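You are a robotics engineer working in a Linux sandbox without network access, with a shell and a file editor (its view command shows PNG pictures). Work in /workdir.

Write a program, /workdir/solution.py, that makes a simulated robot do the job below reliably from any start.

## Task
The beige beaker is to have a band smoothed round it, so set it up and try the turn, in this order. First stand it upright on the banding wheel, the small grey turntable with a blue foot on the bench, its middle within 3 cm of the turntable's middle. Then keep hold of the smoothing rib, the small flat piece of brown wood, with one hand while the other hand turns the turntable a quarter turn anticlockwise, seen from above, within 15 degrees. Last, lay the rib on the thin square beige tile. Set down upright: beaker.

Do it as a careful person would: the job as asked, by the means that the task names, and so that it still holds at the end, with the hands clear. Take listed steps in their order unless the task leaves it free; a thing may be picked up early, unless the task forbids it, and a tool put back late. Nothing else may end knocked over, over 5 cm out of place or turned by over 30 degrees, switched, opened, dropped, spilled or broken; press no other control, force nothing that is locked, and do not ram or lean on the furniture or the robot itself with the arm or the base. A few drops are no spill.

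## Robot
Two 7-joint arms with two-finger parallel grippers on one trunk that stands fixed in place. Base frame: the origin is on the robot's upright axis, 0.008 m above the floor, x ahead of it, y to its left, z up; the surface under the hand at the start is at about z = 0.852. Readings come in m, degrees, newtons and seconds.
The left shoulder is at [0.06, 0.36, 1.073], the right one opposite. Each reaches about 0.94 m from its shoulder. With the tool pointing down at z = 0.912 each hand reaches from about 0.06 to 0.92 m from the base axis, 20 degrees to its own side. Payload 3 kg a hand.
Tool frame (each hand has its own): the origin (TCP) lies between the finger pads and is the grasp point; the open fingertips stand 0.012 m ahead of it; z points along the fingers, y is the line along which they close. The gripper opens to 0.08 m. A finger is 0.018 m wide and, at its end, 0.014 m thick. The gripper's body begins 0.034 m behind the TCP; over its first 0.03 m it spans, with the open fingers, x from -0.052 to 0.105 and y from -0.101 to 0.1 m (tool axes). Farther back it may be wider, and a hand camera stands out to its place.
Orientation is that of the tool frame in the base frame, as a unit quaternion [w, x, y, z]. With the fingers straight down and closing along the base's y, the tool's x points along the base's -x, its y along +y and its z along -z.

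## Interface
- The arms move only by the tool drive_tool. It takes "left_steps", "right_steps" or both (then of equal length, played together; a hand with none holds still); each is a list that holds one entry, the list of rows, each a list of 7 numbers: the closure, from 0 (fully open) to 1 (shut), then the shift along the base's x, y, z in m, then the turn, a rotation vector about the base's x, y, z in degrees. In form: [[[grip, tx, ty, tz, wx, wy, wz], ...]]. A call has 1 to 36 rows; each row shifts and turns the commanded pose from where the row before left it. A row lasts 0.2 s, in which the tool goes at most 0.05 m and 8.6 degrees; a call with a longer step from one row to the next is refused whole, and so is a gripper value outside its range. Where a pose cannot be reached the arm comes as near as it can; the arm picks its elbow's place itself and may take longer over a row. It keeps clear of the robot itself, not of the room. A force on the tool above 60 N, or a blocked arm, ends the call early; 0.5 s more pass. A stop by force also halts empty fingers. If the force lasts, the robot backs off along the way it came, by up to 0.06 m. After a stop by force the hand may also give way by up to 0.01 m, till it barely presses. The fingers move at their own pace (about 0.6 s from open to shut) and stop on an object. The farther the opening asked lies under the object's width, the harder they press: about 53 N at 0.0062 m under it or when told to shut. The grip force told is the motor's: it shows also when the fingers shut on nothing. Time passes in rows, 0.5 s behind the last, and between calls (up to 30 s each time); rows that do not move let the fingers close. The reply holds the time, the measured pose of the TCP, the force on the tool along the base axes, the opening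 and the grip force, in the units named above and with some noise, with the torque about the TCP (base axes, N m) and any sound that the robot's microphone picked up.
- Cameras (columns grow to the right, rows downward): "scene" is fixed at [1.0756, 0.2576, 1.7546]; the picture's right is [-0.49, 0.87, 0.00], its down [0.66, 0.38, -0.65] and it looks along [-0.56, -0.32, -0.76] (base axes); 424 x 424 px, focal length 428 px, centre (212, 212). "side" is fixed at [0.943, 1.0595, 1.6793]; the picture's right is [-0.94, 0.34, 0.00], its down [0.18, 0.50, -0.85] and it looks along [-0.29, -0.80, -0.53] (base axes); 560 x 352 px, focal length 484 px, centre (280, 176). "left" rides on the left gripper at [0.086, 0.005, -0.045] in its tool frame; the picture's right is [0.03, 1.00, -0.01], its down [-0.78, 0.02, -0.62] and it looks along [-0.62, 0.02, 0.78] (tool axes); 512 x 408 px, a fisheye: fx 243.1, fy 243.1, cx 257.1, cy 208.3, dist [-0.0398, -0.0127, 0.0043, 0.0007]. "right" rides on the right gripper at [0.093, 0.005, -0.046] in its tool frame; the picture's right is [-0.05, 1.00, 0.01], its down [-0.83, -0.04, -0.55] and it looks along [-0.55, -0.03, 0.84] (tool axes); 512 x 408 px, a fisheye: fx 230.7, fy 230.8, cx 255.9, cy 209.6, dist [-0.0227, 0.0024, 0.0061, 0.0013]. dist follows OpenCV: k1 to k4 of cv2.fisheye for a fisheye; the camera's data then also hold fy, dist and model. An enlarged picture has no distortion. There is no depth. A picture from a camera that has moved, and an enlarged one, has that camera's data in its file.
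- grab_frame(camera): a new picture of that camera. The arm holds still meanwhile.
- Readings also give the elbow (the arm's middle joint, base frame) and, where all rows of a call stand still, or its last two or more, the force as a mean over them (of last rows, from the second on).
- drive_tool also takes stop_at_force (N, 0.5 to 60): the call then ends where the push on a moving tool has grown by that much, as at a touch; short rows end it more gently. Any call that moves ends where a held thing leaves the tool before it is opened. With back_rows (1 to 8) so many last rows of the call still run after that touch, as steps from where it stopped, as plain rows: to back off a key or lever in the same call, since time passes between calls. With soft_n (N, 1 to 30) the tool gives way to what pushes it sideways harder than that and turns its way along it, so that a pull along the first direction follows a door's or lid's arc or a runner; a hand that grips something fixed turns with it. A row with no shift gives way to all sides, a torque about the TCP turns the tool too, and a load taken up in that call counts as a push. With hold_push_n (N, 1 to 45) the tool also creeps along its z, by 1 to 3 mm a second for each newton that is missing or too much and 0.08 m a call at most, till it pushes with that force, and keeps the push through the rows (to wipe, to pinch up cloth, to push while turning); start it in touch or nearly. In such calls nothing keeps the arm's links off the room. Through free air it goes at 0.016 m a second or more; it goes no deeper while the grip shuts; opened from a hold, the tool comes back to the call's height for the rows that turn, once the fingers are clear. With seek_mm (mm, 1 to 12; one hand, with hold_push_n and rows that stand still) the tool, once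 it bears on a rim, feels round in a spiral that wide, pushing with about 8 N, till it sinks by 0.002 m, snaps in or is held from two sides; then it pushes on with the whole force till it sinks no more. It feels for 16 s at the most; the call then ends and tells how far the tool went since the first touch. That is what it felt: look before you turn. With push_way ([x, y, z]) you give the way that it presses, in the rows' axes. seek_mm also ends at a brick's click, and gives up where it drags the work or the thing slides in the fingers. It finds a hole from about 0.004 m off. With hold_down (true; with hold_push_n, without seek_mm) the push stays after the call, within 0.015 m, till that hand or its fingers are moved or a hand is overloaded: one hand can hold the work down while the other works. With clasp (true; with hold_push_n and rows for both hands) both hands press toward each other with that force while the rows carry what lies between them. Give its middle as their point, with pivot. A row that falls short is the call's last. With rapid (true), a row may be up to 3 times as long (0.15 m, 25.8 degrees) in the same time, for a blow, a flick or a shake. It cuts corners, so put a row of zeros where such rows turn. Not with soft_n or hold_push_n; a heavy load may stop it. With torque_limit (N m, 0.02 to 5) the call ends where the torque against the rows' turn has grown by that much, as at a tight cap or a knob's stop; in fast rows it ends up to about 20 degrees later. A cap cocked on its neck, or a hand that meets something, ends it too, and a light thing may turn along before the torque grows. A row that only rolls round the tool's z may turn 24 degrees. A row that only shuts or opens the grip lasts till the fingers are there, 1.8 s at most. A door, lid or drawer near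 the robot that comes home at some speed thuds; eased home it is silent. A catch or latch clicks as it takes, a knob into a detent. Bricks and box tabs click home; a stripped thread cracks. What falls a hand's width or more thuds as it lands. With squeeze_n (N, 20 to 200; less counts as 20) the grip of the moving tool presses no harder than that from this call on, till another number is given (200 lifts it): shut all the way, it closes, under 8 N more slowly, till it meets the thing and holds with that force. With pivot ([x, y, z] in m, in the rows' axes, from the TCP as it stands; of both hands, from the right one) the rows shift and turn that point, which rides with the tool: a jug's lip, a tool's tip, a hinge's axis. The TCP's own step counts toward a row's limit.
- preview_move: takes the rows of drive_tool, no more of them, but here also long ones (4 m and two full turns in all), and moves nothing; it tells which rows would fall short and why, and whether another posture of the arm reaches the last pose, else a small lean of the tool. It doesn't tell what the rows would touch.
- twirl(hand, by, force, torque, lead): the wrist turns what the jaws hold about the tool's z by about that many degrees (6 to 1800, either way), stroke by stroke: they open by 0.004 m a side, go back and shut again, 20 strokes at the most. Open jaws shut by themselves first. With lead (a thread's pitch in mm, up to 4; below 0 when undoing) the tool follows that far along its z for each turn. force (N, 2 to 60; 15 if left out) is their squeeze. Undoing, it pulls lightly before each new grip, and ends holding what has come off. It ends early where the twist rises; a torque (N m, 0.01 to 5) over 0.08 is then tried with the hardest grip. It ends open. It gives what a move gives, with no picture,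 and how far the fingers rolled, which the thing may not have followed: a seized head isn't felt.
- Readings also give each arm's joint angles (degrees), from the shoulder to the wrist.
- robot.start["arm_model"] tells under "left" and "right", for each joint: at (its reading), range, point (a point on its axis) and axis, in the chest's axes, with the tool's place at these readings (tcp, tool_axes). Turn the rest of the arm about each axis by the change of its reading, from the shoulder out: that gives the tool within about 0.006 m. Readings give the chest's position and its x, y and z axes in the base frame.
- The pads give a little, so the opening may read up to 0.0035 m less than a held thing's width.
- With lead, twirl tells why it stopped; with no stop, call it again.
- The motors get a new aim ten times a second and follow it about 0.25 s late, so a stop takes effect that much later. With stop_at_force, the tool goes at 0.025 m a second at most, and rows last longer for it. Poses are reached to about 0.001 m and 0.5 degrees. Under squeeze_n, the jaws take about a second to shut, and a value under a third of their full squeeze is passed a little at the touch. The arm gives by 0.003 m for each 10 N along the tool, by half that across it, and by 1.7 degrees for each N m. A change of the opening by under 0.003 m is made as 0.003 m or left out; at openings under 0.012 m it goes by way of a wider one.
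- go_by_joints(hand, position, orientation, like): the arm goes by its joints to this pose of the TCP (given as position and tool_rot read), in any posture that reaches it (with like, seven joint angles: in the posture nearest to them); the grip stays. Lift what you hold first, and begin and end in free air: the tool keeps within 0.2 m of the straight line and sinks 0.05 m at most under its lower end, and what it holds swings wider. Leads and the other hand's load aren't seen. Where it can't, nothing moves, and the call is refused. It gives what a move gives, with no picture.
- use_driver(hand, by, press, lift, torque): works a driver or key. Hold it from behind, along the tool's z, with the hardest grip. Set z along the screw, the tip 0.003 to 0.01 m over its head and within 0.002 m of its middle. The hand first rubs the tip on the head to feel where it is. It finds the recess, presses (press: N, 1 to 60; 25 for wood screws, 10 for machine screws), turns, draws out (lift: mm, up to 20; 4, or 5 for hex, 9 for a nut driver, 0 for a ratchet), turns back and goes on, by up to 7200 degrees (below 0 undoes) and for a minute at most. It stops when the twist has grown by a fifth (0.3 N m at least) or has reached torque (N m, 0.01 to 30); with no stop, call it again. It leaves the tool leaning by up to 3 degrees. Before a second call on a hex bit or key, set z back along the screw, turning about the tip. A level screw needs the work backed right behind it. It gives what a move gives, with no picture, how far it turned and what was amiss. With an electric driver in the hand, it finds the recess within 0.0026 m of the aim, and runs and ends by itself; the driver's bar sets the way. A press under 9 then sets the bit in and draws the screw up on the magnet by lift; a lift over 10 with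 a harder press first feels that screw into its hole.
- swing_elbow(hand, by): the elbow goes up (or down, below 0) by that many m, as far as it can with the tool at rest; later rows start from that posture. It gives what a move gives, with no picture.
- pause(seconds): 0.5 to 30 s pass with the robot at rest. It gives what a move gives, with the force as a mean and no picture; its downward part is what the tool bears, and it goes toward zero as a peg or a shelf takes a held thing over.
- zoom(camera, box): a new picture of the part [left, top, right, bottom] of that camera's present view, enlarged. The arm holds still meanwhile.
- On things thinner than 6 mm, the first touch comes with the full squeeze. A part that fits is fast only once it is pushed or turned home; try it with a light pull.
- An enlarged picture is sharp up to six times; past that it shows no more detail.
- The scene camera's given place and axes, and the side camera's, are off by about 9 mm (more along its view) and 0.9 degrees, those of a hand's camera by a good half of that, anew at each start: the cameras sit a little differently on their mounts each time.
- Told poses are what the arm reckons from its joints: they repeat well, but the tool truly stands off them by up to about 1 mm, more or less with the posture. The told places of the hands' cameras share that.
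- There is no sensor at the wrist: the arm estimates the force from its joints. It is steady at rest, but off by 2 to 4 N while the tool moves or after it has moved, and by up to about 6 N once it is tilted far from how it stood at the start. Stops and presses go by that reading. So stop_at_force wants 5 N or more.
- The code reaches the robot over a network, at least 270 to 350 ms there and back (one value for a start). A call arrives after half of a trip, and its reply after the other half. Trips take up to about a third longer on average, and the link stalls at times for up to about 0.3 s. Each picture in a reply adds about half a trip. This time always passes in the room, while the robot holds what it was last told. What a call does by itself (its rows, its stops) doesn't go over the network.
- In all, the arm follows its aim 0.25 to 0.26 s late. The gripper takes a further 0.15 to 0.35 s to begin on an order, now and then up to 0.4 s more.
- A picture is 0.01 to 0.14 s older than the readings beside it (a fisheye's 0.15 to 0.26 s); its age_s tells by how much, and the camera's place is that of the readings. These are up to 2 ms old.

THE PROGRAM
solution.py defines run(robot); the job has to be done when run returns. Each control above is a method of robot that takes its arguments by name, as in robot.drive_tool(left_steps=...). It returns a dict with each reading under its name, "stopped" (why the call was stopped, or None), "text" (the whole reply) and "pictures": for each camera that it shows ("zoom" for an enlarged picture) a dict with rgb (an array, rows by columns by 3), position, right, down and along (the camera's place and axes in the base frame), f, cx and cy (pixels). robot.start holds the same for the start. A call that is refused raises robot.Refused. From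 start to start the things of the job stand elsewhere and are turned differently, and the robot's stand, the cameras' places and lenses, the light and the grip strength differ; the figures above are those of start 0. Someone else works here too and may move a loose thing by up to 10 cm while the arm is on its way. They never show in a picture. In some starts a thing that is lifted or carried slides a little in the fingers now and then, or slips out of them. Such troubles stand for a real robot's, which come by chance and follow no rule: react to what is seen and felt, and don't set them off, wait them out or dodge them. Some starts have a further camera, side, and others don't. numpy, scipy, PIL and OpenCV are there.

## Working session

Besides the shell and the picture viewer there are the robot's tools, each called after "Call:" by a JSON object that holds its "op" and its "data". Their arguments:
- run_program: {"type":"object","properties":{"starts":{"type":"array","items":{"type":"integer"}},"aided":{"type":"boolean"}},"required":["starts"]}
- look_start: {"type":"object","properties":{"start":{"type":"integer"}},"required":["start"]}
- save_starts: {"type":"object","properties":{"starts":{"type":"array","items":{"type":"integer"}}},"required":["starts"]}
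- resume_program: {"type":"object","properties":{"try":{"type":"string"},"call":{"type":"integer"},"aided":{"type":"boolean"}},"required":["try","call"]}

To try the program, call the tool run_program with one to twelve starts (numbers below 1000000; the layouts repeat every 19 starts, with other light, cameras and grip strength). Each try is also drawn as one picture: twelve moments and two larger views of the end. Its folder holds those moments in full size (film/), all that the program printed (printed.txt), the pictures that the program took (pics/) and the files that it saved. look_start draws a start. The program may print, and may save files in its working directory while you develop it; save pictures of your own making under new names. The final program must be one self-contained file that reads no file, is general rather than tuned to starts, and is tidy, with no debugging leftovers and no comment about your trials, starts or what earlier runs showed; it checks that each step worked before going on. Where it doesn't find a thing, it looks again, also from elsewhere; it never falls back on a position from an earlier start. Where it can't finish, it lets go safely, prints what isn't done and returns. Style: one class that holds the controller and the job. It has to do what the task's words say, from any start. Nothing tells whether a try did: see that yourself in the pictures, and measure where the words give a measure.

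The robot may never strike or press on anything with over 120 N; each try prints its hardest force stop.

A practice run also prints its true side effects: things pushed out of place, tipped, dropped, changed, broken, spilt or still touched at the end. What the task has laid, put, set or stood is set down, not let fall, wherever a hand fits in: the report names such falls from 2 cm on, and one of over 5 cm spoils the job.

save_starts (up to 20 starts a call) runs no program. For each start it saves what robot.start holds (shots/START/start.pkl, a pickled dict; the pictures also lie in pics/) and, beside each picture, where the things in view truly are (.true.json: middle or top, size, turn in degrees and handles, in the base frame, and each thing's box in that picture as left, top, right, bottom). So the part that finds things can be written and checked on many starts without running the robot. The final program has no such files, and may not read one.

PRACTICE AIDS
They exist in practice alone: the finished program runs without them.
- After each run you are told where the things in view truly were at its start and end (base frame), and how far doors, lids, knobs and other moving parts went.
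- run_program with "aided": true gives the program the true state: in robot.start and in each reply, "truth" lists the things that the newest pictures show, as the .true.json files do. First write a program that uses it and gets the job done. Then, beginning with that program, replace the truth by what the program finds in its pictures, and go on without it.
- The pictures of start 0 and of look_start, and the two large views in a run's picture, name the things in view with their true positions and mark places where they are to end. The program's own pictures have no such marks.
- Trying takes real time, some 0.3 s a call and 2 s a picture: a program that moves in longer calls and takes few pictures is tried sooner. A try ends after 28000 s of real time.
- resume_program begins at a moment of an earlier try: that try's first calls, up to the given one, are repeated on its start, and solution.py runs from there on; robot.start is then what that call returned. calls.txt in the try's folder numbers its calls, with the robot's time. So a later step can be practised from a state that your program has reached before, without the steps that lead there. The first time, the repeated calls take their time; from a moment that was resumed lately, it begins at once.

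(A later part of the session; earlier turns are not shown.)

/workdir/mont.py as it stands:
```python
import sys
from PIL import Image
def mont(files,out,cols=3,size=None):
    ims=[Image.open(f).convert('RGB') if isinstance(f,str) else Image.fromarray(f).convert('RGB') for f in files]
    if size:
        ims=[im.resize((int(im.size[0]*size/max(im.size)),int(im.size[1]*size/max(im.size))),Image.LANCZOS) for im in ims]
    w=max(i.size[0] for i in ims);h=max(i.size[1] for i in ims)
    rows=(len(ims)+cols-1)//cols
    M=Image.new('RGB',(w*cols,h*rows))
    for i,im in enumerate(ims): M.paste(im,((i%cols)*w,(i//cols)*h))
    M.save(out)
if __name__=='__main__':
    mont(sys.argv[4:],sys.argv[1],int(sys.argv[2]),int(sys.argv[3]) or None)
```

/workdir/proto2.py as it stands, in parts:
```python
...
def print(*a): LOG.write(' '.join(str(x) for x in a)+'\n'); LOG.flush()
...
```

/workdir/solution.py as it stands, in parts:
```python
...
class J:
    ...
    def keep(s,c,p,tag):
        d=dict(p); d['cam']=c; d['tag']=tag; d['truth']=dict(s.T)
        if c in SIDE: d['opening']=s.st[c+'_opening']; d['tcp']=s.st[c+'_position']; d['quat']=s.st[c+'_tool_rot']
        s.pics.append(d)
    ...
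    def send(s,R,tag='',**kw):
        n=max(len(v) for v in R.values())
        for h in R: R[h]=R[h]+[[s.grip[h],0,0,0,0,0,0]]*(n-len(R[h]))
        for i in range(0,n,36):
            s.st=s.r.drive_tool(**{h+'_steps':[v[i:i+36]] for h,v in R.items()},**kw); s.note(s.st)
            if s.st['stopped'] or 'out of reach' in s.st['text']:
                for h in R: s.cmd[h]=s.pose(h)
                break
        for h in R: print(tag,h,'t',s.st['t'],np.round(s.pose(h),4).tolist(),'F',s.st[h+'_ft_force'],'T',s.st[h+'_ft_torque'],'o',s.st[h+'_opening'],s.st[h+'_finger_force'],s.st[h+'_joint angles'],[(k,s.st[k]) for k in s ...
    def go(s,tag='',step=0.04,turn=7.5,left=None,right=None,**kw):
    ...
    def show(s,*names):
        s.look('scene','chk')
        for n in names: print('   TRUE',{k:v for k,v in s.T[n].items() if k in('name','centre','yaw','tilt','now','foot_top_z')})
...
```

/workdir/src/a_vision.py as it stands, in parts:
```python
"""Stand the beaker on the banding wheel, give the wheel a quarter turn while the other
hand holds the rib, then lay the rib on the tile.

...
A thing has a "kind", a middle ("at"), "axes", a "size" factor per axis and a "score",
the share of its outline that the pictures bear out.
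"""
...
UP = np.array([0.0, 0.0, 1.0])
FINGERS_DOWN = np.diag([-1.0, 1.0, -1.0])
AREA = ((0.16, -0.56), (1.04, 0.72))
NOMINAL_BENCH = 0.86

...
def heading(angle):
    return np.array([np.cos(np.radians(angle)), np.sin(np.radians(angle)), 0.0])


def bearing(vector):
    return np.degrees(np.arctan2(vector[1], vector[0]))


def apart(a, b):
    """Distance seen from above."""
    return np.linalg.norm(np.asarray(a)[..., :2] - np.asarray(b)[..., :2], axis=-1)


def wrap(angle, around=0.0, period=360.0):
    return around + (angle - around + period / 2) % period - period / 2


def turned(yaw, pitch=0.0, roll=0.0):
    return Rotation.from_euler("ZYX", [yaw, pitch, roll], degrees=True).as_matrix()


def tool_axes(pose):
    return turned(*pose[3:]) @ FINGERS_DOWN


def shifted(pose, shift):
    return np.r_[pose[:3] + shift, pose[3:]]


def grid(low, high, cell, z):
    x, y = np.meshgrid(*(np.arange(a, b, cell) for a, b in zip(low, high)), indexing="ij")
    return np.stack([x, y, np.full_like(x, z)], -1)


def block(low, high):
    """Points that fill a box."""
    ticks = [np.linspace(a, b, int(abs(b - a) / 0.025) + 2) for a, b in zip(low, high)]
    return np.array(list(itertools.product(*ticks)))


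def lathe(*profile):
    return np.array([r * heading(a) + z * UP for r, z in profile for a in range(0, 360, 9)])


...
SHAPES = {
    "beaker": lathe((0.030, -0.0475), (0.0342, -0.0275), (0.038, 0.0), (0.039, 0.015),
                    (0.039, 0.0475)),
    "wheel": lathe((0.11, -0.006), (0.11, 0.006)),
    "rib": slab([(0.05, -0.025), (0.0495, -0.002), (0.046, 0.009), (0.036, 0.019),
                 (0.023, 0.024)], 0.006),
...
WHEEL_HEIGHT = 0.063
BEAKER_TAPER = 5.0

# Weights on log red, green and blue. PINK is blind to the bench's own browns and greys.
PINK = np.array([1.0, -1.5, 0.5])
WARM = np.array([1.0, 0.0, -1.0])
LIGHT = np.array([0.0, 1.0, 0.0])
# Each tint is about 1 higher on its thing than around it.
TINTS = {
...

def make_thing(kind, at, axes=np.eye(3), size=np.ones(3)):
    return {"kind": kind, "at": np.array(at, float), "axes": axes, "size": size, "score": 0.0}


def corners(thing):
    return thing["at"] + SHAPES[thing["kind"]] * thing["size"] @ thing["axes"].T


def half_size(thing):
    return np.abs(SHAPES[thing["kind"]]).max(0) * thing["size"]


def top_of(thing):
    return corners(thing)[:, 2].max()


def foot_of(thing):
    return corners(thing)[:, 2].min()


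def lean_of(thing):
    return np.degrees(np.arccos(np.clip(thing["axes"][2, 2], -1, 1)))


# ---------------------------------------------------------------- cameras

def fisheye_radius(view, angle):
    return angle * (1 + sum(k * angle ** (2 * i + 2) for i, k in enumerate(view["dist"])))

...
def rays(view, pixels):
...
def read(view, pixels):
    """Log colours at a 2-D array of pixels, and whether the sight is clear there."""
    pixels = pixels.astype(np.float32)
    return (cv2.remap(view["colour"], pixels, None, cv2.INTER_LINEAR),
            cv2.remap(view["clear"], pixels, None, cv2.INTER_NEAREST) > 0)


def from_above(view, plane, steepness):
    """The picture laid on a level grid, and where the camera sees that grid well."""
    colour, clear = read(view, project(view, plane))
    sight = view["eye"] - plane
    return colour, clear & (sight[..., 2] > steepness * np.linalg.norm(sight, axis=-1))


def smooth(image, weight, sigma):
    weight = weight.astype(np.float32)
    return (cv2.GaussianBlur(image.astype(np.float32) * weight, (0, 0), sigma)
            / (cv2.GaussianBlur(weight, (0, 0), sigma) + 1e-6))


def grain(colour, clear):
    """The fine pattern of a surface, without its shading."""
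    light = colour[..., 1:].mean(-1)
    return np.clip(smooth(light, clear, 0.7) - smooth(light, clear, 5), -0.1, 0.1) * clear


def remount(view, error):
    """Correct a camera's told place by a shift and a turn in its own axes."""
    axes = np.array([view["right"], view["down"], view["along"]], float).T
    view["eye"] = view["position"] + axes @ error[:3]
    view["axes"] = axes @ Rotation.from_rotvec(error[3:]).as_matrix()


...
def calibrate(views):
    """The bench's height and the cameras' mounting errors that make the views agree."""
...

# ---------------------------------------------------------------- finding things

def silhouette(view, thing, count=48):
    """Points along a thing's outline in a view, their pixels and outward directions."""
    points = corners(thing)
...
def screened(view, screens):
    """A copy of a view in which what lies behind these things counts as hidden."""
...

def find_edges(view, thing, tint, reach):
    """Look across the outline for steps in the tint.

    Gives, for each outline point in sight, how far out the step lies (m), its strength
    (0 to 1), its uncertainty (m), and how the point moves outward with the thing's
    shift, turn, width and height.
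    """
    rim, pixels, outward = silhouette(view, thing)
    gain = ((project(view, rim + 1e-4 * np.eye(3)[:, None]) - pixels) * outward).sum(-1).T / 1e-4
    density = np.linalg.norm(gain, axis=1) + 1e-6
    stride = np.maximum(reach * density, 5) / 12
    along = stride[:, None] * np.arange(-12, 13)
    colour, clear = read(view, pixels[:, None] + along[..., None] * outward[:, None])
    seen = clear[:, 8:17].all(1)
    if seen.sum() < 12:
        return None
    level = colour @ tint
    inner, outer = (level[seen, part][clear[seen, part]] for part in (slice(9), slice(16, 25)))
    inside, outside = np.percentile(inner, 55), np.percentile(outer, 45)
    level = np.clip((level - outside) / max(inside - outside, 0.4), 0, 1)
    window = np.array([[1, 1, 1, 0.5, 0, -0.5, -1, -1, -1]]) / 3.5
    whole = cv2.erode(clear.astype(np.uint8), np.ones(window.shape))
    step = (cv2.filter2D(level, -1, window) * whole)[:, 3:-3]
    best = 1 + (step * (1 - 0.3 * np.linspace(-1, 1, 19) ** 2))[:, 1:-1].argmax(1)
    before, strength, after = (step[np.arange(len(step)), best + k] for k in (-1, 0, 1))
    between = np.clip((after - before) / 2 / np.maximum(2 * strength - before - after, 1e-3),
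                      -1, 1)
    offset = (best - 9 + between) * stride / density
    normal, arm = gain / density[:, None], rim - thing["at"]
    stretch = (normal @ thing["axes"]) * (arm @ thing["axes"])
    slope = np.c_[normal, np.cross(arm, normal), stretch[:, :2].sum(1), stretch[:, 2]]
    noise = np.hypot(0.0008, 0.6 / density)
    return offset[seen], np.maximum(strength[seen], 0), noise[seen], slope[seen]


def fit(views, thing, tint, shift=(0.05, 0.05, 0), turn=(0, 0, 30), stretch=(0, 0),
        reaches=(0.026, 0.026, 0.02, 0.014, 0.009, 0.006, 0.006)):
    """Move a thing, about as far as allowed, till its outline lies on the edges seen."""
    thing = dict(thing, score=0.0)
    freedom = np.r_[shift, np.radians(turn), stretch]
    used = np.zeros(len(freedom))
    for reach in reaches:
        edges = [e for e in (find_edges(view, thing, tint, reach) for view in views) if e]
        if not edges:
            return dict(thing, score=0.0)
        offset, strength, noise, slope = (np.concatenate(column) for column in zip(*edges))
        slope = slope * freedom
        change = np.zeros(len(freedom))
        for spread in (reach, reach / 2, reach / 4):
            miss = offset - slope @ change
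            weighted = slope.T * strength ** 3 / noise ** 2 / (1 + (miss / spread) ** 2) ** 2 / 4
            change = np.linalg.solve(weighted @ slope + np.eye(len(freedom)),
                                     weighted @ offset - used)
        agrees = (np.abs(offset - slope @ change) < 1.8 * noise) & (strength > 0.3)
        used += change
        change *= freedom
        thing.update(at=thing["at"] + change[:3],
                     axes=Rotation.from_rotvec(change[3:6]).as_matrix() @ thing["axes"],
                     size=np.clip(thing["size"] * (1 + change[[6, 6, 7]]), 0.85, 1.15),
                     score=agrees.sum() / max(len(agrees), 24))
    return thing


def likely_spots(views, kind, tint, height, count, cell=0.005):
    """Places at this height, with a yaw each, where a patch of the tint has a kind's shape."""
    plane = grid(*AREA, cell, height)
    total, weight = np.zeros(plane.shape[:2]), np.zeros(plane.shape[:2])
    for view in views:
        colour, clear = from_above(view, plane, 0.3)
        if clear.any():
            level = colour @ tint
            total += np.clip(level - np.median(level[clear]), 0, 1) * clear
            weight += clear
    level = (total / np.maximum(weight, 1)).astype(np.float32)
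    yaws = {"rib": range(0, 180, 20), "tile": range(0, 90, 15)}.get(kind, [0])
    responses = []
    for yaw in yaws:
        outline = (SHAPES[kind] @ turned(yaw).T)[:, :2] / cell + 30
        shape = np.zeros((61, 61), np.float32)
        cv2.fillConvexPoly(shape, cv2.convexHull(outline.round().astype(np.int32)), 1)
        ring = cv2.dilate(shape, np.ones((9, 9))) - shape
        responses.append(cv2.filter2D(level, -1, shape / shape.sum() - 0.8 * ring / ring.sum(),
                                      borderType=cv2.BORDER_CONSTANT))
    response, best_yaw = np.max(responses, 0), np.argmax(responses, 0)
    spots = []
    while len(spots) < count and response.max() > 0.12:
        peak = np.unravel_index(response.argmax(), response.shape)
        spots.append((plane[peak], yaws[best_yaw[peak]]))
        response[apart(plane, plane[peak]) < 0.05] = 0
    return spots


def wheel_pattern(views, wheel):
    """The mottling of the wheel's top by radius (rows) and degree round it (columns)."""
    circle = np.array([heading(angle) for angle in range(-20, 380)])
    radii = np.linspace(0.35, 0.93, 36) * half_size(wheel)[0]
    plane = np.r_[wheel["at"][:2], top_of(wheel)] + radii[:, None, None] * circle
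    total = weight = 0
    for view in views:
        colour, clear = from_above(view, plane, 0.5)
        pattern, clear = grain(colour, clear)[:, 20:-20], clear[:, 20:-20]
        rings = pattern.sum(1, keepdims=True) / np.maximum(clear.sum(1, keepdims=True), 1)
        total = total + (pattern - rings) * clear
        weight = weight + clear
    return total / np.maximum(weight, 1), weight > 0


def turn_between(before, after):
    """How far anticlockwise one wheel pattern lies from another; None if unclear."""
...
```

```bash
cd /workdir; python3 - <<'EOF'
s=open('src/a_vision.py').read()
s=s.replace('''# Weights on log red, green and blue. PINK is blind to the bench's own browns and greys.''','''# Weights on log red, green and blue. PINK and GLOW are blind to the bench's browns and greys.''')
a=s.index('# Each tint is'); b=s.index('def make_thing')
s=s[:a]+'''GLOW = WARM + 0.8 * LIGHT
# A main and a second tint, each about 1 higher on the thing than around it.
TINTS = {
    "beaker": (8 * PINK + 1.5 * WARM, 4 * GLOW),
    "wheel": (-6 * PINK - 2.5 * WARM + 1.2 * LIGHT, 3 * LIGHT),
    "rib": (7 * PINK + 1.2 * WARM, 2 * GLOW),
    "rib on tile": (2 * WARM - 1.5 * LIGHT, 3 * WARM),
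    "tile": (6 * PINK + 1.5 * GLOW, 3 * GLOW),
    "bottle": (-1.2 * LIGHT - 1.5 * WARM, -LIGHT),
}


'''+s[b:]
s=s.replace('lathe((0.030, -0.0475), (0.0342, -0.0275), (0.038, 0.0)','lathe((0.028, -0.0475), (0.032, -0.039), (0.0375, -0.003)')
s=s.replace("def find_edges(view, thing, tint, reach)","def find_edges(view, thing, tints, reach)").replace("steps in the tint.","steps in the tints.")
s=s.replace("""    level = colour @ tint
    inner,""","""    level, second = (colour @ tint for tint in tints)
    inner,""")
s=s.replace("""    step = (cv2.filter2D(level, -1, window) * whole)[:, 3:-3]
""","""    step = cv2.filter2D(level, -1, window) + 0.8 * np.tanh(cv2.filter2D(second, -1, window))
    step = (step * whole)[:, 3:-3]
""")
s=s.replace("np.maximum(strength[seen], 0)","np.clip(strength[seen], 0, 1)").replace("(strength > 0.3)","(strength > 0.5)")
s=s.replace("def fit(views, thing, tint,","def fit(views, thing, tints,").replace("find_edges(view, thing, tint, reach)","find_edges(view, thing, tints, reach)")
open('src/a_vision.py','w').write(s)
EOF
cat > t7.py <<'EOF'
import pickle,time,sys
sys.path.insert(0,'src')
from a_vision import *
np.set_printoptions(suppress=True,precision=2,linewidth=220)
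NAME={'beaker':'biscuit beaker','wheel':'banding wheel top','rib':'wooden rib','tile':'large biscuit tile','bottle':'slim clay bottle'}
def search(V,k,z,T,n=8,st=1,tk=None):
    tk=TINTS[tk or k]
    h=z+(0.057 if k=='wheel' else SHAPES[k][:,2].max())
    R=[]
    for i,(p,yaw) in enumerate(likely_spots(V,k,tk[0],h,n)):
        for f in ((0,180) if k=='rib' else (0,)):
            R.append(dict(fit(V,make_thing(k,p,turned(yaw+f)),tk,shift=(.05,.05,.005*(k=='wheel')*st),stretch=(0.04*st,0.04*(k=='beaker')*st)),rank=i))
    R.sort(key=lambda t:-t['score']); b=R[0]
    riv=max([r['score'] for r in R if apart(r['at'],b['at'])>0.02]+[0])
    e=(b['at']-T[NAME[k]]['centre'])*1000 if NAME[k] in T else np.zeros(3)
    return b,f"{k[:2]} #{b['rank']} {b['score']:.2f}/{riv:.2f} e{np.hypot(*e[:2]):.1f}"+(f" z{e[2]:.1f}" if k=='wheel' and st else '')+(f" s{b['size'][0]:.2f},{b['size'][2]:.2f}" if k=='beaker' and st else '')
for s in [1,2,3,4,5,6,7,8,9,10,11,13]:
    z,A=pickle.load(open(f'/tmp/cal{s}.pkl','rb'))
    V=[v for v in A if v['tag'] in('start','survey')]
    R={k:search(V,k,z,V[-1]['truth'],14 if k=='bottle' else 8) for k in NAME}
    print(s,*[r[1] for r in R.values()],sep='|')
    o=[]
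    for v in A:
        if v['tag'] in('beaker','rib'): o.append(search([v],v['tag'],z,v['truth'],st=0)[1])
        if v['tag']=='ribontile': o.append('T'+search([v],'rib',z+.011,v['truth'],st=0,tk='rib on tile')[1])
        if v['tag']=='onwheel': o.append('W'+search([v],'beaker',z+.063,v['truth'],st=0)[1])
    w=R['wheel'][0]; ref=wheel_pattern(V,w)
    ang=[]
    for v in A:
        if v['tag']=='wheel':
            b=make_thing('beaker',v['truth']['biscuit beaker']['centre'])
            ang.append(f"{turn_between(ref,wheel_pattern([screened(v,[b])],w))}/{v['truth']['banding wheel top']['now']:.0f}")
    print('   ',*o,*ang,sep='|')
EOF
python3 t7.py
```

```text
1|be #3 0.78/0.42 e1.5 s1.01,1.05|wh #1 0.79/0.06 e1.4 z3.5|ri #0 0.90/0.58 e1.4|ti #0 0.88/0.39 e0.6|bo #10 0.62/0.13 e0.8
   |be #1 1.00/0.36 e1.2|be #1 0.97/0.33 e2.1|Wbe #3 0.97/0.32 e1.2|ri #0 0.98/0.58 e1.1|ri #0 0.98/0.39 e1.0|Tri #0 0.98/0.54 e1.0|0.0/-1|None/-1|None/90|None/90|90.0/90
2|be #2 0.67/0.28 e1.8 s1.00,1.04|wh #6 0.79/0.14 e1.5 z3.2|ri #0 0.88/0.51 e2.9|ti #0 0.82/0.34 e1.7|bo #5 0.59/0.18 e0.8
   |be #1 0.98/0.21 e1.2|be #4 1.00/0.26 e1.4|Wbe #2 1.00/0.26 e1.9|ri #0 0.96/0.54 e1.8|ri #0 1.00/0.47 e0.4|ri #0 0.98/0.65 e1.8|ri #0 0.98/0.38 e0.7|Tri #1 0.75/0.34 e2.0|0.0/-0|None/-0|None/91|None/90|90.0/90
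3|be #1 0.80/0.28 e2.5 s1.00,1.02|wh #0 0.79/0.08 e0.7 z2.7|ri #0 0.88/0.46 e2.1|ti #0 0.87/0.23 e1.3|bo #4 0.65/0.16 e0.7
   |be #2 1.00/0.30 e1.8|be #2 1.00/0.33 e1.4|Wbe #5 1.00/0.33 e0.4|ri #0 0.98/0.52 e1.8|ri #0 0.96/0.58 e2.9|Tri #0 0.96/0.59 e0.2|0.0/-0|None/-0|None/90|None/90|90.0/90
4|be #2 0.73/0.20 e2.2 s1.01,1.03|wh #3 0.85/0.09 e0.7 z4.4|ri #0 0.88/0.42 e0.5|ti #0 0.79/0.32 e0.7|bo #3 0.61/0.17 e0.2
   |be #4 1.00/0.33 e1.5|be #0 0.85/0.27 e8.1|be #6 1.00/0.57 e1.0|be #1 0.97/0.42 e1.1|Wbe #2 0.79/0.42 e1.1|ri #1 0.98/0.67 e0.5|ri #0 0.98/0.44 e1.2|Tri #1 0.96/0.57 e0.9|2.0/2|2.0/2|2.0/2|2.0/2|2.0/2
5|be #5 0.77/0.22 e2.3 s1.02,1.03|wh #1 0.84/0.00 e1.7 z4.7|ri #1 0.87/0.49 e1.0|ti #0 0.87/0.41 e1.7|bo #8 0.60/0.12 e2.3
   |be #4 1.00/0.42 e0.8|be #2 0.32/0.30 e109.4|be #0 0.48/0.33 e568.1|be #0 0.95/0.33 e0.4|Wbe #2 0.95/0.30 e0.8|ri #0 0.98/0.80 e1.7|ri #0 1.00/0.47 e2.3|Tri #3 0.88/0.75 e1.6|-1.0/-1|None/-1|None/90|None/90|89.0/90
6|be #1 0.92/0.32 e0.9 s1.00,1.02|wh #5 0.87/0.10 e0.7 z6.3|ri #0 0.86/0.46 e2.3|ti #0 0.86/0.29 e0.8|bo #5 0.67/0.22 e1.4
   |be #0 1.00/0.28 e1.1|be #2 1.00/0.52 e1.2|Wbe #3 1.00/0.38 e1.2|ri #0 1.00/0.56 e2.2|ri #0 1.00/0.75 e2.8|Tri #0 0.98/0.52 e2.3|0.0/-0|None/-0|None/89|None/88|88.0/88
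7|be #0 0.82/0.19 e1.7 s1.01,1.04|wh #6 0.83/0.03 e0.9 z4.1|ri #0 0.93/0.48 e0.8|ti #0 0.82/0.38 e0.5|bo #1 0.69/0.10 e0.4
   |be #0 1.00/0.27 e0.6|be #1 0.74/0.46 e0.6|Wbe #1 0.85/0.29 e0.6|ri #0 1.00/0.55 e0.8|ri #0 1.00/0.56 e1.5|Tri #1 0.96/0.45 e1.2|0.0/0|None/0|None/90|None/90|90.0/90
8|be #2 0.94/0.27 e1.1 s1.00,1.04|wh #6 0.82/0.09 e1.6 z4.7|ri #0 0.92/0.55 e3.1|ti #0 0.83/0.33 e1.3|bo #4 0.57/0.20 e2.4
   |be #5 1.00/0.32 e1.4|be #0 0.97/0.33 e1.5
9|be #5 0.69/0.21 e1.1 s1.01,1.02|wh #7 0.78/0.07 e1.5 z4.7|ri #0 0.81/0.49 e0.6|ti #0 0.88/0.24 e0.8|bo #5 0.49/0.16 e2.5
   |be #2 1.00/0.25 e1.0|be #1 1.00/0.30 e2.3|be #2 0.98/0.31 e2.1|be #0 0.92/0.45 e2.5|Wbe #3 0.92/0.41 e1.8|ri #0 1.00/0.76 e1.2|ri #0 0.54/0.27 e2.0|Tri #0 0.98/0.33 e0.6|-1.0/-0|None/-0|None/90|None/90|89.0/90
10|be #1 0.78/0.33 e2.9 s1.03,1.03|wh #0 0.81/0.23 e1.2 z2.6|ri #0 0.94/0.48 e2.5|ti #0 0.94/0.34 e1.4|bo #2 0.66/0.21 e2.7
   |be #1 1.00/0.17 e2.1|be #0 0.95/0.33 e2.5|Wbe #3 0.90/0.29 e2.2|ri #0 0.98/0.62 e1.6|ri #0 0.98/0.23 e0.7|Tri #1 0.43/0.42 e191.8|0.0/0|None/0|None/90|None/90|90.0/90
11|be #1 0.86/0.36 e0.5 s1.00,1.03|wh #4 0.78/0.00 e1.3 z5.2|ri #0 0.88/0.46 e1.2|ti #0 0.90/0.34 e0.4|bo #11 0.60/0.11 e0.7
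   |be #2 1.00/0.27 e0.2|be #2 0.97/0.42 e0.8|Wbe #3 1.00/0.45 e1.3|ri #0 0.96/0.69 e1.3|ri #0 0.94/0.38 e1.2|Tri #0 0.63/0.48 e328.9|0.0/-0|None/-0|None/90|None/90|90.0/90
13|be #6 0.89/0.21 e0.9 s1.00,1.04|wh #2 0.80/0.00 e1.2 z4.0|ri #0 0.93/0.48 e0.9|ti #0 0.74/0.37 e1.6|bo #10 0.66/0.09 e1.0
   |be #2 0.94/0.25 e1.7|be #1 0.89/0.54 e2.1|Wbe #1 0.87/0.33 e2.2|ri #0 0.98/0.44 e1.5|ri #0 0.94/0.33 e1.6|-2.0/-2|None/-2|None/89|None/89|89.0/89
```

```bash
cd /workdir; python3 - <<'EOF'
s=open('src/a_vision.py').read()
s=s.replace('''

# ---------------------------------------------------------------- finding things
''','''

def map_bench(views, height):
    """Two masks over the AREA grid: the bench's top, and what lies about on it."""
    plane = grid(*AREA, CELL, height)
    colours, clear = map(np.array, zip(*(from_above(view, plane, 0.4) for view in views)))
    patterns = np.array([grain(*layer) for layer in zip(colours, clear)])
    count, power = clear.sum(0), (patterns ** 2).sum(0)
    agreement = (smooth(patterns.sum(0) ** 2 - power, count > 1, 4)
                 / (smooth((count - 1) * power, count > 1, 4) + 1e-9))
    level = cv2.morphologyEx((agreement > 0.25).astype(np.uint8), cv2.MORPH_OPEN, np.ones((9, 9)))
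    patch = max(cv2.findContours(level, cv2.RETR_EXTERNAL, cv2.CHAIN_APPROX_SIMPLE)[0],
                key=cv2.contourArea)
    top = cv2.fillConvexPoly(np.zeros_like(level), cv2.convexHull(patch), 1) > 0
    layers = [np.ma.array(colour - np.median(colour[seen & top], 0), mask=np.dstack([~seen] * 3))
              for colour, seen in zip(colours, clear) if (seen & top).any()]
    mosaic = np.ma.median(np.ma.stack(layers), 0).filled(0)
    glow = mosaic @ GLOW
    odd = (np.abs(mosaic @ PINK) > 0.035) | (glow < -0.5) | (mosaic @ WARM > 0.25)
    odd |= glow - smooth(glow, top & ~odd, 10) > 0.11
    return top, cv2.morphologyEx(odd.astype(np.uint8), cv2.MORPH_OPEN, np.ones((3, 3))) > 0


# ---------------------------------------------------------------- finding things
''')
s=s.replace("NOMINAL_BENCH = 0.86","CELL = 0.005\nNOMINAL_BENCH = 0.86")
s=s.replace("def likely_spots(views, kind, tint, height, count, cell=0.005):","def likely_spots(views, kind, tint, height, region, count=6):")
a=s.index("def likely_spots"); b=s.index("def wheel_pattern")
t=s[a:b].replace("cell","CELL").replace("if clear.any():","if (clear & region).any():").replace("np.median(level[clear])","np.median(level[clear & region])").replace("np.max(responses, 0),","np.max(responses, 0) * region,")
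s=s[:a]+t+s[b:]
open('src/a_vision.py','w').write(s)
EOF
cat > t8.py <<'EOF'
import pickle,sys
sys.path.insert(0,'src')
from a_vision import *
from mont import mont
ims=[]
for s in [1,2,3,4,5,6,7,8,9,10,11,13]:
    z,A=pickle.load(open(f'/tmp/cal{s}.pkl','rb'))
    V=[v for v in A if v['tag'] in('start','survey') and (v['cam']!='side' or s%2)]
    top,odd=map_bench(V,z)
    ims.append(np.dstack([odd*200,top*120,top*120]).astype(np.uint8))
for s,tag,i in [(9,'rib',1),(10,'ribontile',0),(11,'ribontile',0),(5,'rib',0),(5,'beaker',1),(5,'beaker',2)]:
    z,A=pickle.load(open(f'/tmp/cal{s}.pkl','rb'))
    ims.append(cv2.resize([v for v in A if v['tag']==tag][i]['rgb'],(256,204),interpolation=cv2.INTER_AREA))
mont(ims,'pics/a.png',6)
EOF
python3 t8.py
```

```text
(no output)
```

View /workdir/pics/a.png

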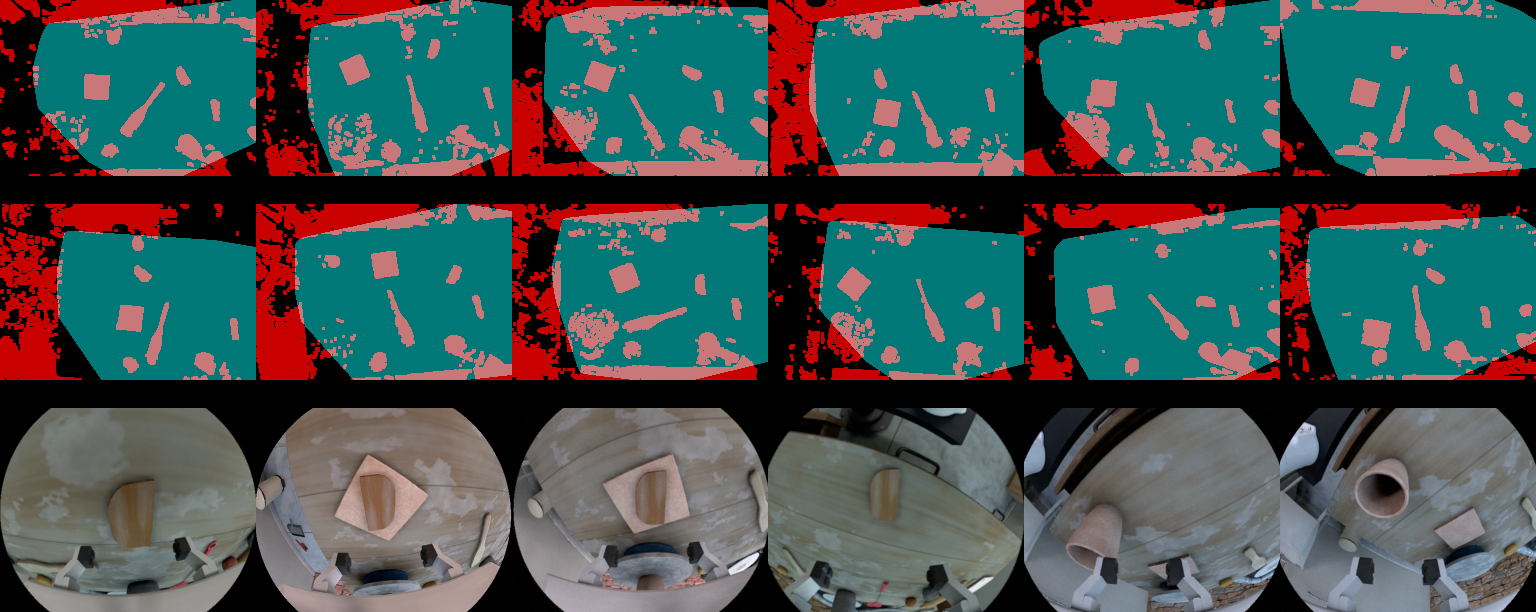

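```bash
cd /workdir; python3 - <<'EOF'
s=open('src/a_vision.py').read()
s=s.replace("""    top = cv2.fillConvexPoly(np.zeros_like(level), cv2.convexHull(patch), 1) > 0
""","""    rectangle = cv2.boxPoints(cv2.minAreaRect(patch)).round().astype(np.int32)
    top = cv2.fillConvexPoly(np.zeros_like(level), rectangle, 1) > 0
""")
s=s.replace("lathe((0.11, -0.006), (0.11, 0.006))","lathe((0.11, -0.001), (0.11, 0.001))")
s=s.replace('''

# ---------------------------------------------------------------- cameras
''','''

def lies(thing):
    return lean_of(thing) > 45


def beyond_edge(tile, points):
    """How far points are outside a tile, seen from above; below zero if they are over it."""
    return (np.abs((points - tile["at"]) @ tile["axes"]) - half_size(tile))[..., :2].max(-1)


def resting_ways(kind, at, yaw, size):
    """The ways in which a thing seen at a spot may be resting there."""
    ways = [make_thing(kind, at, turned(yaw), size)]
    if kind == "rib":
        ways.append(make_thing(kind, at, turned(yaw + 180), size))
    if kind == "beaker":
        radius, _, half_height = half_size(ways[0])
        lower = at + (0.9 * radius - half_height) * UP
        ways += [make_thing(kind, lower, turned(way, 90 - BEAKER_TAPER), size)
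                 for way in range(0, 360, 60)]
    return ways


# ---------------------------------------------------------------- cameras
''')
open('src/a_vision.py','w').write(s)
EOF
cat > src/b_job.py <<'EOF'


# ---------------------------------------------------------------- the robot's shape

SIDE = {"left": 1, "right": -1}
OTHER = {"left": "right", "right": "left"}
FULL_OPENING = 0.08
FINGERTIP = 0.012
SQUEEZE = 60
HAND_BODY = np.vstack([
    block((-0.022, -0.102, -0.1), (0.022, 0.102, -0.034)),
    block((-0.052, -0.02, -0.08), (0.108, 0.02, -0.036)),
    lathe((0.055, -0.1), (0.09, -0.13), (0.09, -0.16), (0.065, -0.2), (0.065, -0.25))[::2],
])


def plan(pose, back, cost=0.0, **details):
    """A pose to work at, the shift from it to where the hand waits first, and a cost."""
    return dict(pose=np.array(pose, float), back=back, cost=cost, **details)


def rim_grasps(beaker):
    """Pinches of an upright beaker's wall from above."""
    radius = half_size(beaker)[0] - 0.0037
    middle = np.r_[beaker["at"][:2], top_of(beaker) - 0.019]
    return [plan([*(middle + side * radius * heading(yaw + 90)), yaw, 0, -side * BEAKER_TAPER],
                 0.062 * UP, opening=0.038, width=(0.002, 0.014))
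            for yaw in range(-240, 241, 15) for side in (1, -1)]


def mouth_grasps(beaker):
    """Pinches of a fallen beaker's wall, reaching into its mouth at a slant."""
    radius, _, half_height = half_size(beaker)
    axis = beaker["axes"][:, 2]
    yaw = bearing(axis)
    grasps = []
    for side, laps in itertools.product((1, -1), (-360, 0, 360)):
        at = (beaker["at"] + (half_height - 0.013) * axis
              + side * (radius - 0.0035) * heading(yaw + 90))
        slant = turned(yaw, lean_of(beaker), -side * BEAKER_TAPER) @ turned(0, -25)
        angles = Rotation.from_matrix(slant).as_euler("ZYX", degrees=True) + [laps, 0, 0]
        grasps.append(plan([*at, *angles], 0.045 * axis + 0.008 * UP,
                           opening=0.032, width=(0.002, 0.016)))
    return grasps


def belly_grasps(beaker):
    """Grips across a fallen beaker's narrow end from above."""
    axis = beaker["axes"][:, 2]
    at = beaker["at"] - 0.55 * half_size(beaker)[2] * axis + 0.004 * UP
    return [plan([*at, bearing(axis) + turn, 0, 0], 0.065 * UP, cost=turn % 360 / 90,
                 opening=FULL_OPENING, width=(0.05, 0.078))
            for turn in range(-360, 361, 180)]


def edge_grasps(rib):
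    """Grips across the rib's width, with the fingertips down on what it lies on."""
    width = 2 * half_size(rib)[1]
    yaw = bearing(rib["axes"][:, 0])
    middle = np.r_[rib["at"][:2], foot_of(rib) + FINGERTIP]
    return [plan([*(middle + along * heading(yaw)), yaw + turn, 0, 0], 0.055 * UP,
                 cost=50 * abs(along) - 40 * room, opening=min(width + room, FULL_OPENING),
                 width=(width - 0.012, width + 0.008), on_floor=True)
            for turn in range(-360, 361, 180) for along in (0, -0.015, 0.015)
            for room in (0.022, 0.011)]


# ---------------------------------------------------------------- controller and job

class Potter:
    """Drives the two arms and does the job. A step that cannot be done raises RuntimeError."""

    def __init__(self, robot):
        self.robot = robot
        self.readings = robot.start
        self.fixed_cameras = [name for name in robot.start["pictures"] if name not in SIDE]
        self.shoulder = {hand: np.add(robot.start["chest position"], arm["point"][0])
                         for hand, arm in robot.start["arm_model"].items()}
        self.aim = {hand: self.measured(hand) for hand in SIDE}
        self.opening = dict.fromkeys(SIDE, FULL_OPENING)
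        self.load = {}
        self.mounting = {}
        self.things = {}
        self.bench = NOMINAL_BENCH
        self.bench_top = self.clutter = self.first_pattern = None

    # -- moving

    def measured(self, hand):
        w, x, y, z = self.readings[hand + "_tool_rot"]
        turn = Rotation.from_matrix(Rotation.from_quat([x, y, z, w]).as_matrix() @ FINGERS_DOWN)
        pose = np.r_[self.readings[hand + "_position"], turn.as_euler("ZYX", degrees=True)]
        twist = SIDE[hand] * self.readings[hand + "_joint angles"][6]
        pose[3] = wrap(pose[3], bearing(pose[:3] - self.shoulder[hand]) + twist)
        return pose

    def rows(self, hand, poses):
        closure = 1 - self.opening[hand] / FULL_OPENING
        rows = []
        for a, b in zip([self.aim[hand], *poses], poses):
            turn = Rotation.from_matrix(tool_axes(b) @ tool_axes(a).T).as_rotvec(degrees=True)
            rows.append(np.r_[closure, b[:3] - a[:3], turn].tolist())
        return [rows]

    def follow(self, paths, **options):
        """Drive hands through poses, one a row. Tells whether they got to the end."""
        length = max(map(len, paths.values()))
        paths = {hand: path + path[-1:] * (length - len(path)) for hand, path in paths.items()}
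        for first in range(0, length, 36):
            parts = {hand: path[first:first + 36] for hand, path in paths.items()}
            steps = {hand + "_steps": self.rows(hand, part) for hand, part in parts.items()}
            self.readings = self.robot.drive_tool(**steps, **options)
            complete = not self.readings["stopped"] and "out of reach" not in self.readings["text"]
            for hand, part in parts.items():
                now = self.measured(hand)
                astray = np.abs(now - part[-1]) > [0.002, 0.002, 0.006 * complete, 1.2, 1.2, 1.2]
                self.aim[hand] = np.where(astray, now, part[-1])
            if not self.track_loads() or not complete:
                return False
        return True

    def track_loads(self):
        """Move held things along with the hands. Tells whether all are still held."""
        lost = [hand for hand, load in self.load.items()
                if self.readings[hand + "_opening"] < load["least_opening"]]
        for hand in lost:
            print(f"The {self.load.pop(hand)['kind']} has left the {hand} hand.")
        for hand, load in self.load.items():
            self.things[load["kind"]] = self.load_at(hand, self.measured(hand))
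        return not lost

    def load_at(self, hand, pose):
        load, axes = self.load[hand], tool_axes(pose)
        return make_thing(load["kind"], pose[:3] + axes @ load["at"], axes @ load["axes"],
                          load["size"])

    def note_load(self, hand, thing, least_opening):
        """Remember how a thing sits in the fingers, in the tool's axes."""
        pose = self.measured(hand)
        axes = tool_axes(pose)
        self.things[thing["kind"]] = thing
        self.load[hand] = dict(thing, at=(thing["at"] - pose[:3]) @ axes,
                               axes=axes.T @ thing["axes"], least_opening=least_opening)

    def between(self, hand, a, b, shares):
        """Poses on the way from a to b, which swings round the shoulder."""
        shoulder = self.shoulder[hand]
        first, last = (np.r_[apart(p, shoulder), bearing(p[:3] - shoulder), p[2:]] for p in (a, b))
        polar = first + np.outer(shares, last - first)
        return [np.r_[(shoulder + p[0] * heading(p[1]))[:2], p[2:]] for p in polar]

    def eased(self, hand, waypoints, step):
        """Poses, one a row, that start and stop gently at each waypoint."""
        poses = []
        for a, b in zip([self.aim[hand], *waypoints], waypoints):
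            trace = np.diff(self.between(hand, a, b, np.linspace(0, 1, 9)), axis=0) * 8
            needed = max(np.linalg.norm(trace[:, :3], axis=1).max() / step,
                         np.abs(trace[0, 3:]).sum() / 8)
            speeds = np.zeros(0)
            while speeds.sum() < needed - 1e-6:
                ramp = np.arange(1, len(speeds) + 2) / 3
                speeds = np.minimum(np.minimum(ramp, ramp[::-1]), 1)
            poses += self.between(hand, a, b, speeds.cumsum() / max(speeds.sum(), 1e-6))
        return poses or [waypoints[-1]]

    def move(self, hand, *waypoints):
        step = 0.03 if hand in self.load else 0.045
        return self.follow({hand: self.eased(hand, waypoints, step)})

    def rise(self, hand, by):
        return self.move(hand, shifted(self.aim[hand], by * UP))

    def travel(self, hand, goal):
        return self.move(hand, *self.route(hand, goal))

    def feel(self, hand, goal, slack):
        """Creep towards a pose till a touch. Tells whether it ended within slack of it."""
        held = hand in self.load
        for force in (6, 7, 9):
            start = self.aim[hand]
            count = int(np.linalg.norm(goal[:3] - start[:3]) / 0.004) + 1
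            self.follow({hand: self.between(hand, start, goal, np.arange(1, count + 1) / count)},
                        stop_at_force=force)
            if held and hand not in self.load:
                return False
            if np.linalg.norm(goal[:3] - self.aim[hand][:3]) < slack:
                return True
        return False

    def set_fingers(self, hand, opening):
        self.opening[hand] = opening
        self.follow({hand: [self.aim[hand]] * 3}, squeeze_n=SQUEEZE)
        return self.readings[hand + "_opening"]

    def park(self, hand):
        """Take an empty hand up and out to its own side."""
        rest = np.array([0.38, SIDE[hand] * 0.6, self.bench + 0.33, SIDE[hand] * 20, 0, 0])
        if hand not in self.load and np.linalg.norm(rest[:3] - self.aim[hand][:3]) > 0.03:
            self.travel(hand, rest)

    # -- planning

    def hand_points(self, hand, pose, opening):
        """Points of the hand's body, and points of its fingers and load."""
        axes = tool_axes(pose)
        finger = block((-0.009, opening / 2, -0.03), (0.009, opening / 2 + 0.016, FINGERTIP))
        tips = pose[:3] + np.vstack([finger, finger * [1, -1, 1]]) @ axes.T
        if hand in self.load:
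            tips = np.vstack([tips, corners(self.load_at(hand, pose))])
        return pose[:3] + HAND_BODY @ axes.T, tips

    def clearance(self, points, ignore=None):
        """The least gap between these points and the tall things on the bench."""
        gap = 1.0
        held = [load["kind"] for load in self.load.values()]
        for kind in ("wheel", "beaker", "bottle"):
            if kind in self.things and kind not in (ignore, *held):
                middle, outline = self.things[kind]["at"], corners(self.things[kind])
                gap = min(gap, np.maximum(apart(points, middle) - apart(outline, middle).max(),
                                          points[:, 2] - outline[:, 2].max()).min())
        return gap

    def route(self, hand, goal):
        """Waypoints up, across and down, high enough to clear what stands on the bench."""
        start = self.aim[hand]
        for level in max(start[2], goal[2]) + np.arange(0, 0.27, 0.015):
            ends = [np.r_[pose[:2], level, pose[3:]] for pose in (start, goal)]
            points = np.vstack([part for pose in self.between(hand, *ends, np.linspace(0, 1, 24))
                                for part in self.hand_points(hand, pose, self.opening[hand])])
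            if self.clearance(points) > 0.014 and points[:, 2].min() > self.bench + 0.038:
                break
        return [*ends, goal]

    def strain(self, hand, pose):
        """How awkward a pose is for the arm; infinite where it is out of reach."""
        shoulder = self.shoulder[hand]
        outward = bearing(pose[:3] - shoulder)
        tilt = turned(*pose[3:]) @ turned(-pose[3])
        wrist = pose[:3] + tilt @ (0.207 * UP - 0.088 * heading(outward))
        span = np.linalg.norm(wrist - shoulder)
        twist = SIDE[hand] * (pose[3] - outward)
        if not (0.215 < span < 0.71 and -200 < twist < 125 and wrist[2] > self.bench + 0.11):
            return np.inf
        return 40 * max(0, span - 0.66, 0.27 - span) + (twist / 100) ** 2

    def price(self, hand, option, ignore=None):
        """A plan's cost with its strain and its nearness to other things added."""
        pose = option["pose"]
        strain = max(self.strain(hand, pose), self.strain(hand, shifted(pose, option["back"])))
        if strain == np.inf:
            return strain
        body, tips = self.hand_points(hand, pose, option["opening"])
        gap = self.clearance(np.vstack([body, body + option["back"], tips + 0.035 * UP]), ignore)
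        if gap < 0.004:
            return np.inf
        points = np.vstack([body, tips])
        cells = (points[points[:, 2] < self.bench + 0.03, :2] - AREA[0]) / CELL
        cells = np.clip(cells.round().astype(int), 0, np.array(self.clutter.shape) - 1)
        crowded = self.clutter[cells[:, 0], cells[:, 1]].any()
        return option["cost"] + strain + 150 * max(0, 0.03 - gap) + 2 * crowded

    def choose(self, hand, options, ignore=None):
        """The best plan that the arm can reach, with the other hand out of its way; or None."""
        prices = np.array([self.price(hand, option, ignore) for option in options])
        for index in prices.argsort()[:min(10, np.isfinite(prices).sum())]:
            self.park(OTHER[hand])
            option = options[index]
            way = [*self.route(hand, shifted(option["pose"], option["back"])), option["pose"]]
            poses = [pose for a, b in zip([self.aim[hand], *way], way)
                     for pose in self.between(hand, a, b, [0.25, 0.5, 0.75, 1])]
            preview = self.robot.preview_move(**{hand + "_steps": self.rows(hand, poses)})
            if "fall short" not in preview["text"]:
                return option
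        return None

    @staticmethod
    def nearest(options, chosen):
        """Of plans made anew, the one that stands for an earlier choice."""
        def difference(option):
            return (np.linalg.norm((option["pose"] - chosen["pose"]) * [500, 500, 0, 1, 1, 1])
                    + abs(option["cost"] - chosen["cost"]))
        return min(options, key=difference)

    def free_spots(self):
        """Bare places on the bench that both hands reach well, each with a cost."""
        plane = grid(*AREA, CELL, self.bench)
        bare = (cv2.erode(self.bench_top.astype(np.uint8), np.ones((21, 21)), borderValue=0) > 0)
        bare &= ~self.clutter
        held = [load["kind"] for load in self.load.values()]
        for kind, thing in self.things.items():
            if kind not in held:
                bare &= apart(plane, thing["at"]) > apart(corners(thing), thing["at"]).max()
        room = cv2.distanceTransform(bare.astype(np.uint8), cv2.DIST_L2, 5) * CELL
        for shoulder in self.shoulder.values():
            room[np.abs(apart(plane, shoulder) - 0.54) > 0.17] = 0
        spots = []
        while len(spots) < 6 and room.max() > 0.06:
            spot = plane[np.unravel_index(room.argmax(), room.shape)]
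            spots.append((spot, -30 * min(room.max(), 0.11)))
            room[apart(plane, spot) < 0.06] = 0
        return spots

    # -- looking

    def make_view(self, camera, picture):
        """A view, with the parts of the picture that the robot itself covers marked."""
        view = dict(picture, camera=camera)
        remount(view, self.mounting.get(camera, np.zeros(6)))
        rgb = np.asarray(picture["rgb"], np.float32)
        view["colour"] = np.log(cv2.GaussianBlur(rgb, (0, 0), 0.7) + 8)
        height, width = rgb.shape[:2]
        pixels = np.stack(np.meshgrid(np.arange(1.5, width, 4), np.arange(1.5, height, 4)), -1)
        sight = rays(view, pixels)
        covered = np.zeros(pixels.shape[:2], bool)
        if view.get("model") == "fisheye":
            covered |= apart(pixels, (width / 2, height / 2)) > 0.475 * width
        for hand in SIDE:
            pose = self.measured(hand)
            axes, half = tool_axes(pose), self.readings[hand + "_opening"] / 2
            eye, local = (view["eye"] - pose[:3]) @ axes, sight @ axes + 1e-9
            for box in ([(-0.032, -0.11, -0.11), (0.028, 0.11, -0.027)],
                        [(-0.015, half - 0.005, -0.04), (0.015, half + 0.03, 0.017)],
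                        [(-0.015, 0.005 - half, -0.04), (0.015, -half - 0.03, 0.017)]):
                a, b = ((corner - eye) / local for corner in box)
                covered |= np.maximum(np.minimum(a, b).max(-1), 0) < np.maximum(a, b).min(-1)
            if hand != camera:
                arm = [pose[:3] - 0.14 * axes[:, 2], pose[:3] - 0.24 * axes[:, 2],
                       self.readings[hand + "_elbow"], self.shoulder[hand]]
                for ball in np.linspace(arm[:-1], arm[1:], 8).reshape(-1, 3) - view["eye"]:
                    covered |= sight @ ball > np.sqrt(max(ball @ ball - 0.075 ** 2, 0))
        view["clear"] = cv2.resize((~covered).astype(np.uint8), (width, height),
                                   interpolation=cv2.INTER_NEAREST)
        return view

    def look(self, *cameras):
        return [self.make_view(name, self.robot.grab_frame(camera=name)["pictures"][name])
                for name in cameras]

    def lookouts(self, hand):
        """Poses high over the bench from which a hand's camera sees it from several sides."""
        spots = {"left": ((0.45, 0.24, 0, 25), (0.54, 0.3, 40, 25), (0.6, 0.32, -60, 5)),
                 "right": ((0.45, -0.16, 0, 25), (0.58, -0.12, -40, 25), (0.66, -0.2, 60, 5))}
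        return [np.array([x, y, self.bench + 0.34, yaw, pitch, 0])
                for x, y, yaw, pitch in spots[hand]]

    def unhidden(self, kind, views):
        """The views with what taller or held things may hide of this kind masked out."""
        order = ["beaker", "bottle", "wheel", "rib", "tile"]
        screens = [self.things[name] for name in order[:order.index(kind)] if name in self.things]
        if kind == "rib" and self.rests_on("rib", "wheel"):
            screens = [thing for thing in screens if thing["kind"] != "wheel"]
        return [screened(view, screens) for view in views]

    def rests_on(self, kind, support):
        if kind not in self.things or support not in self.things:
            return False
        thing, under = self.things[kind], self.things[support]
        return (abs(foot_of(thing) - top_of(under)) < 0.007
                and apart(thing["at"], under["at"]) < apart(corners(under), under["at"]).max())

    def floors(self, kind):
        """The levels a thing may rest on: height, region of the AREA grid and tints there."""
        plane = grid(*AREA, CELL, self.bench)
        floors = [(self.bench + WHEEL_HEIGHT * (kind == "wheel"), self.bench_top, TINTS[kind])]
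        if kind in ("beaker", "rib") and "tile" in self.things:
            tile = self.things["tile"]
            floors.append((top_of(tile), beyond_edge(tile, plane) < 0.005,
                           TINTS.get(kind + " on tile", TINTS[kind])))
        if kind in ("beaker", "rib") and "wheel" in self.things:
            wheel = self.things["wheel"]
            floors.append((top_of(wheel), apart(plane, wheel["at"]) < half_size(wheel)[0],
                           TINTS[kind]))
        return floors

    def search(self, kind, views):
        """The best match for a kind of thing anywhere on the bench."""
        size = self.things[kind]["size"] if kind in self.things else np.ones(3)
        best = make_thing(kind, np.zeros(3), size=size)
        half_height = half_size(best)[2]
        shift = (0.05, 0.05, 0.004 * (kind == "wheel"))
        for floor, region, tints in self.floors(kind):
            allowed = grid(*AREA, CELL, floor)[region]
            for at, yaw in likely_spots(views, kind, tints[0], floor + half_height, region):
                found = max((fit(views, way, tints, shift)
                             for way in resting_ways(kind, at, yaw, size)), key=score_of)
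                if found["score"] > max(0.3, best["score"] - 0.3):
                    found = refit(views, found, tints, shift=shift,
                                  stretch=(0, 0) if kind in self.things else (0.04, 0.02))
                if found["score"] > best["score"] and apart(allowed, found["at"]).min() < CELL:
                    best = found
        return best

    def confirm(self, kind, views):
        """Tells whether a thing is still about where it was, and notes its exact place."""
        tints = TINTS["rib on tile" if kind == "rib" and self.rests_on(kind, "tile") else kind]
        found = refit(self.unhidden(kind, views), self.things[kind], tints)
        if found["score"] < 0.7 or apart(found["at"], self.things[kind]["at"]) > 0.03:
            return False
        self.things[kind] = found
        return True

    def find(self, kind, hand, views=()):
        """Search for a thing with all cameras, and then from other places."""
        views = [*(views or self.look(hand)), *self.look(*self.fixed_cameras)]
        scouts = [scout for scout in (hand, OTHER[hand]) if scout not in self.load]
        posts = [(scout, pose) for scout in scouts for pose in self.lookouts(scout)]
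        needed = 0.7
        while True:
            found = max((self.search(kind, some) for some in (self.unhidden(kind, views), views)),
                        key=score_of)
            if found["score"] > needed:
                self.things[kind] = found
                return
            if not posts:
                raise RuntimeError(f"the {kind} cannot be found")
            scout, pose = posts.pop(0)
            self.make_way(OTHER[scout])
            self.travel(scout, pose)
            views = [view for view in views if view["camera"] in SIDE][-2:]
            views += self.look(scout, *self.fixed_cameras)
            needed = max(needed - 0.07, 0.5)

    def stays(self, kind, hand, views=None):
        """Look at a thing again, finding it if need be. Tells whether all is as it was."""
        before, aim = self.things[kind], self.aim[hand]
        views = views or self.look(hand)
        if not self.confirm(kind, views):
            self.find(kind, hand, views)
        after = self.things[kind]
        return (np.linalg.norm(after["at"] - before["at"]) < 0.012
                and after["axes"][:, 2] @ before["axes"][:, 2] > 0.95
                and np.allclose(self.aim[hand], aim))

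    def check_load(self, hand, views):
        """See how the held thing sits in the fingers now. Tells whether it was seen there."""
        load = self.load[hand]
        thing = self.things[load["kind"]]
        choices = [tints for name, tints in TINTS.items() if name.startswith(load["kind"])]
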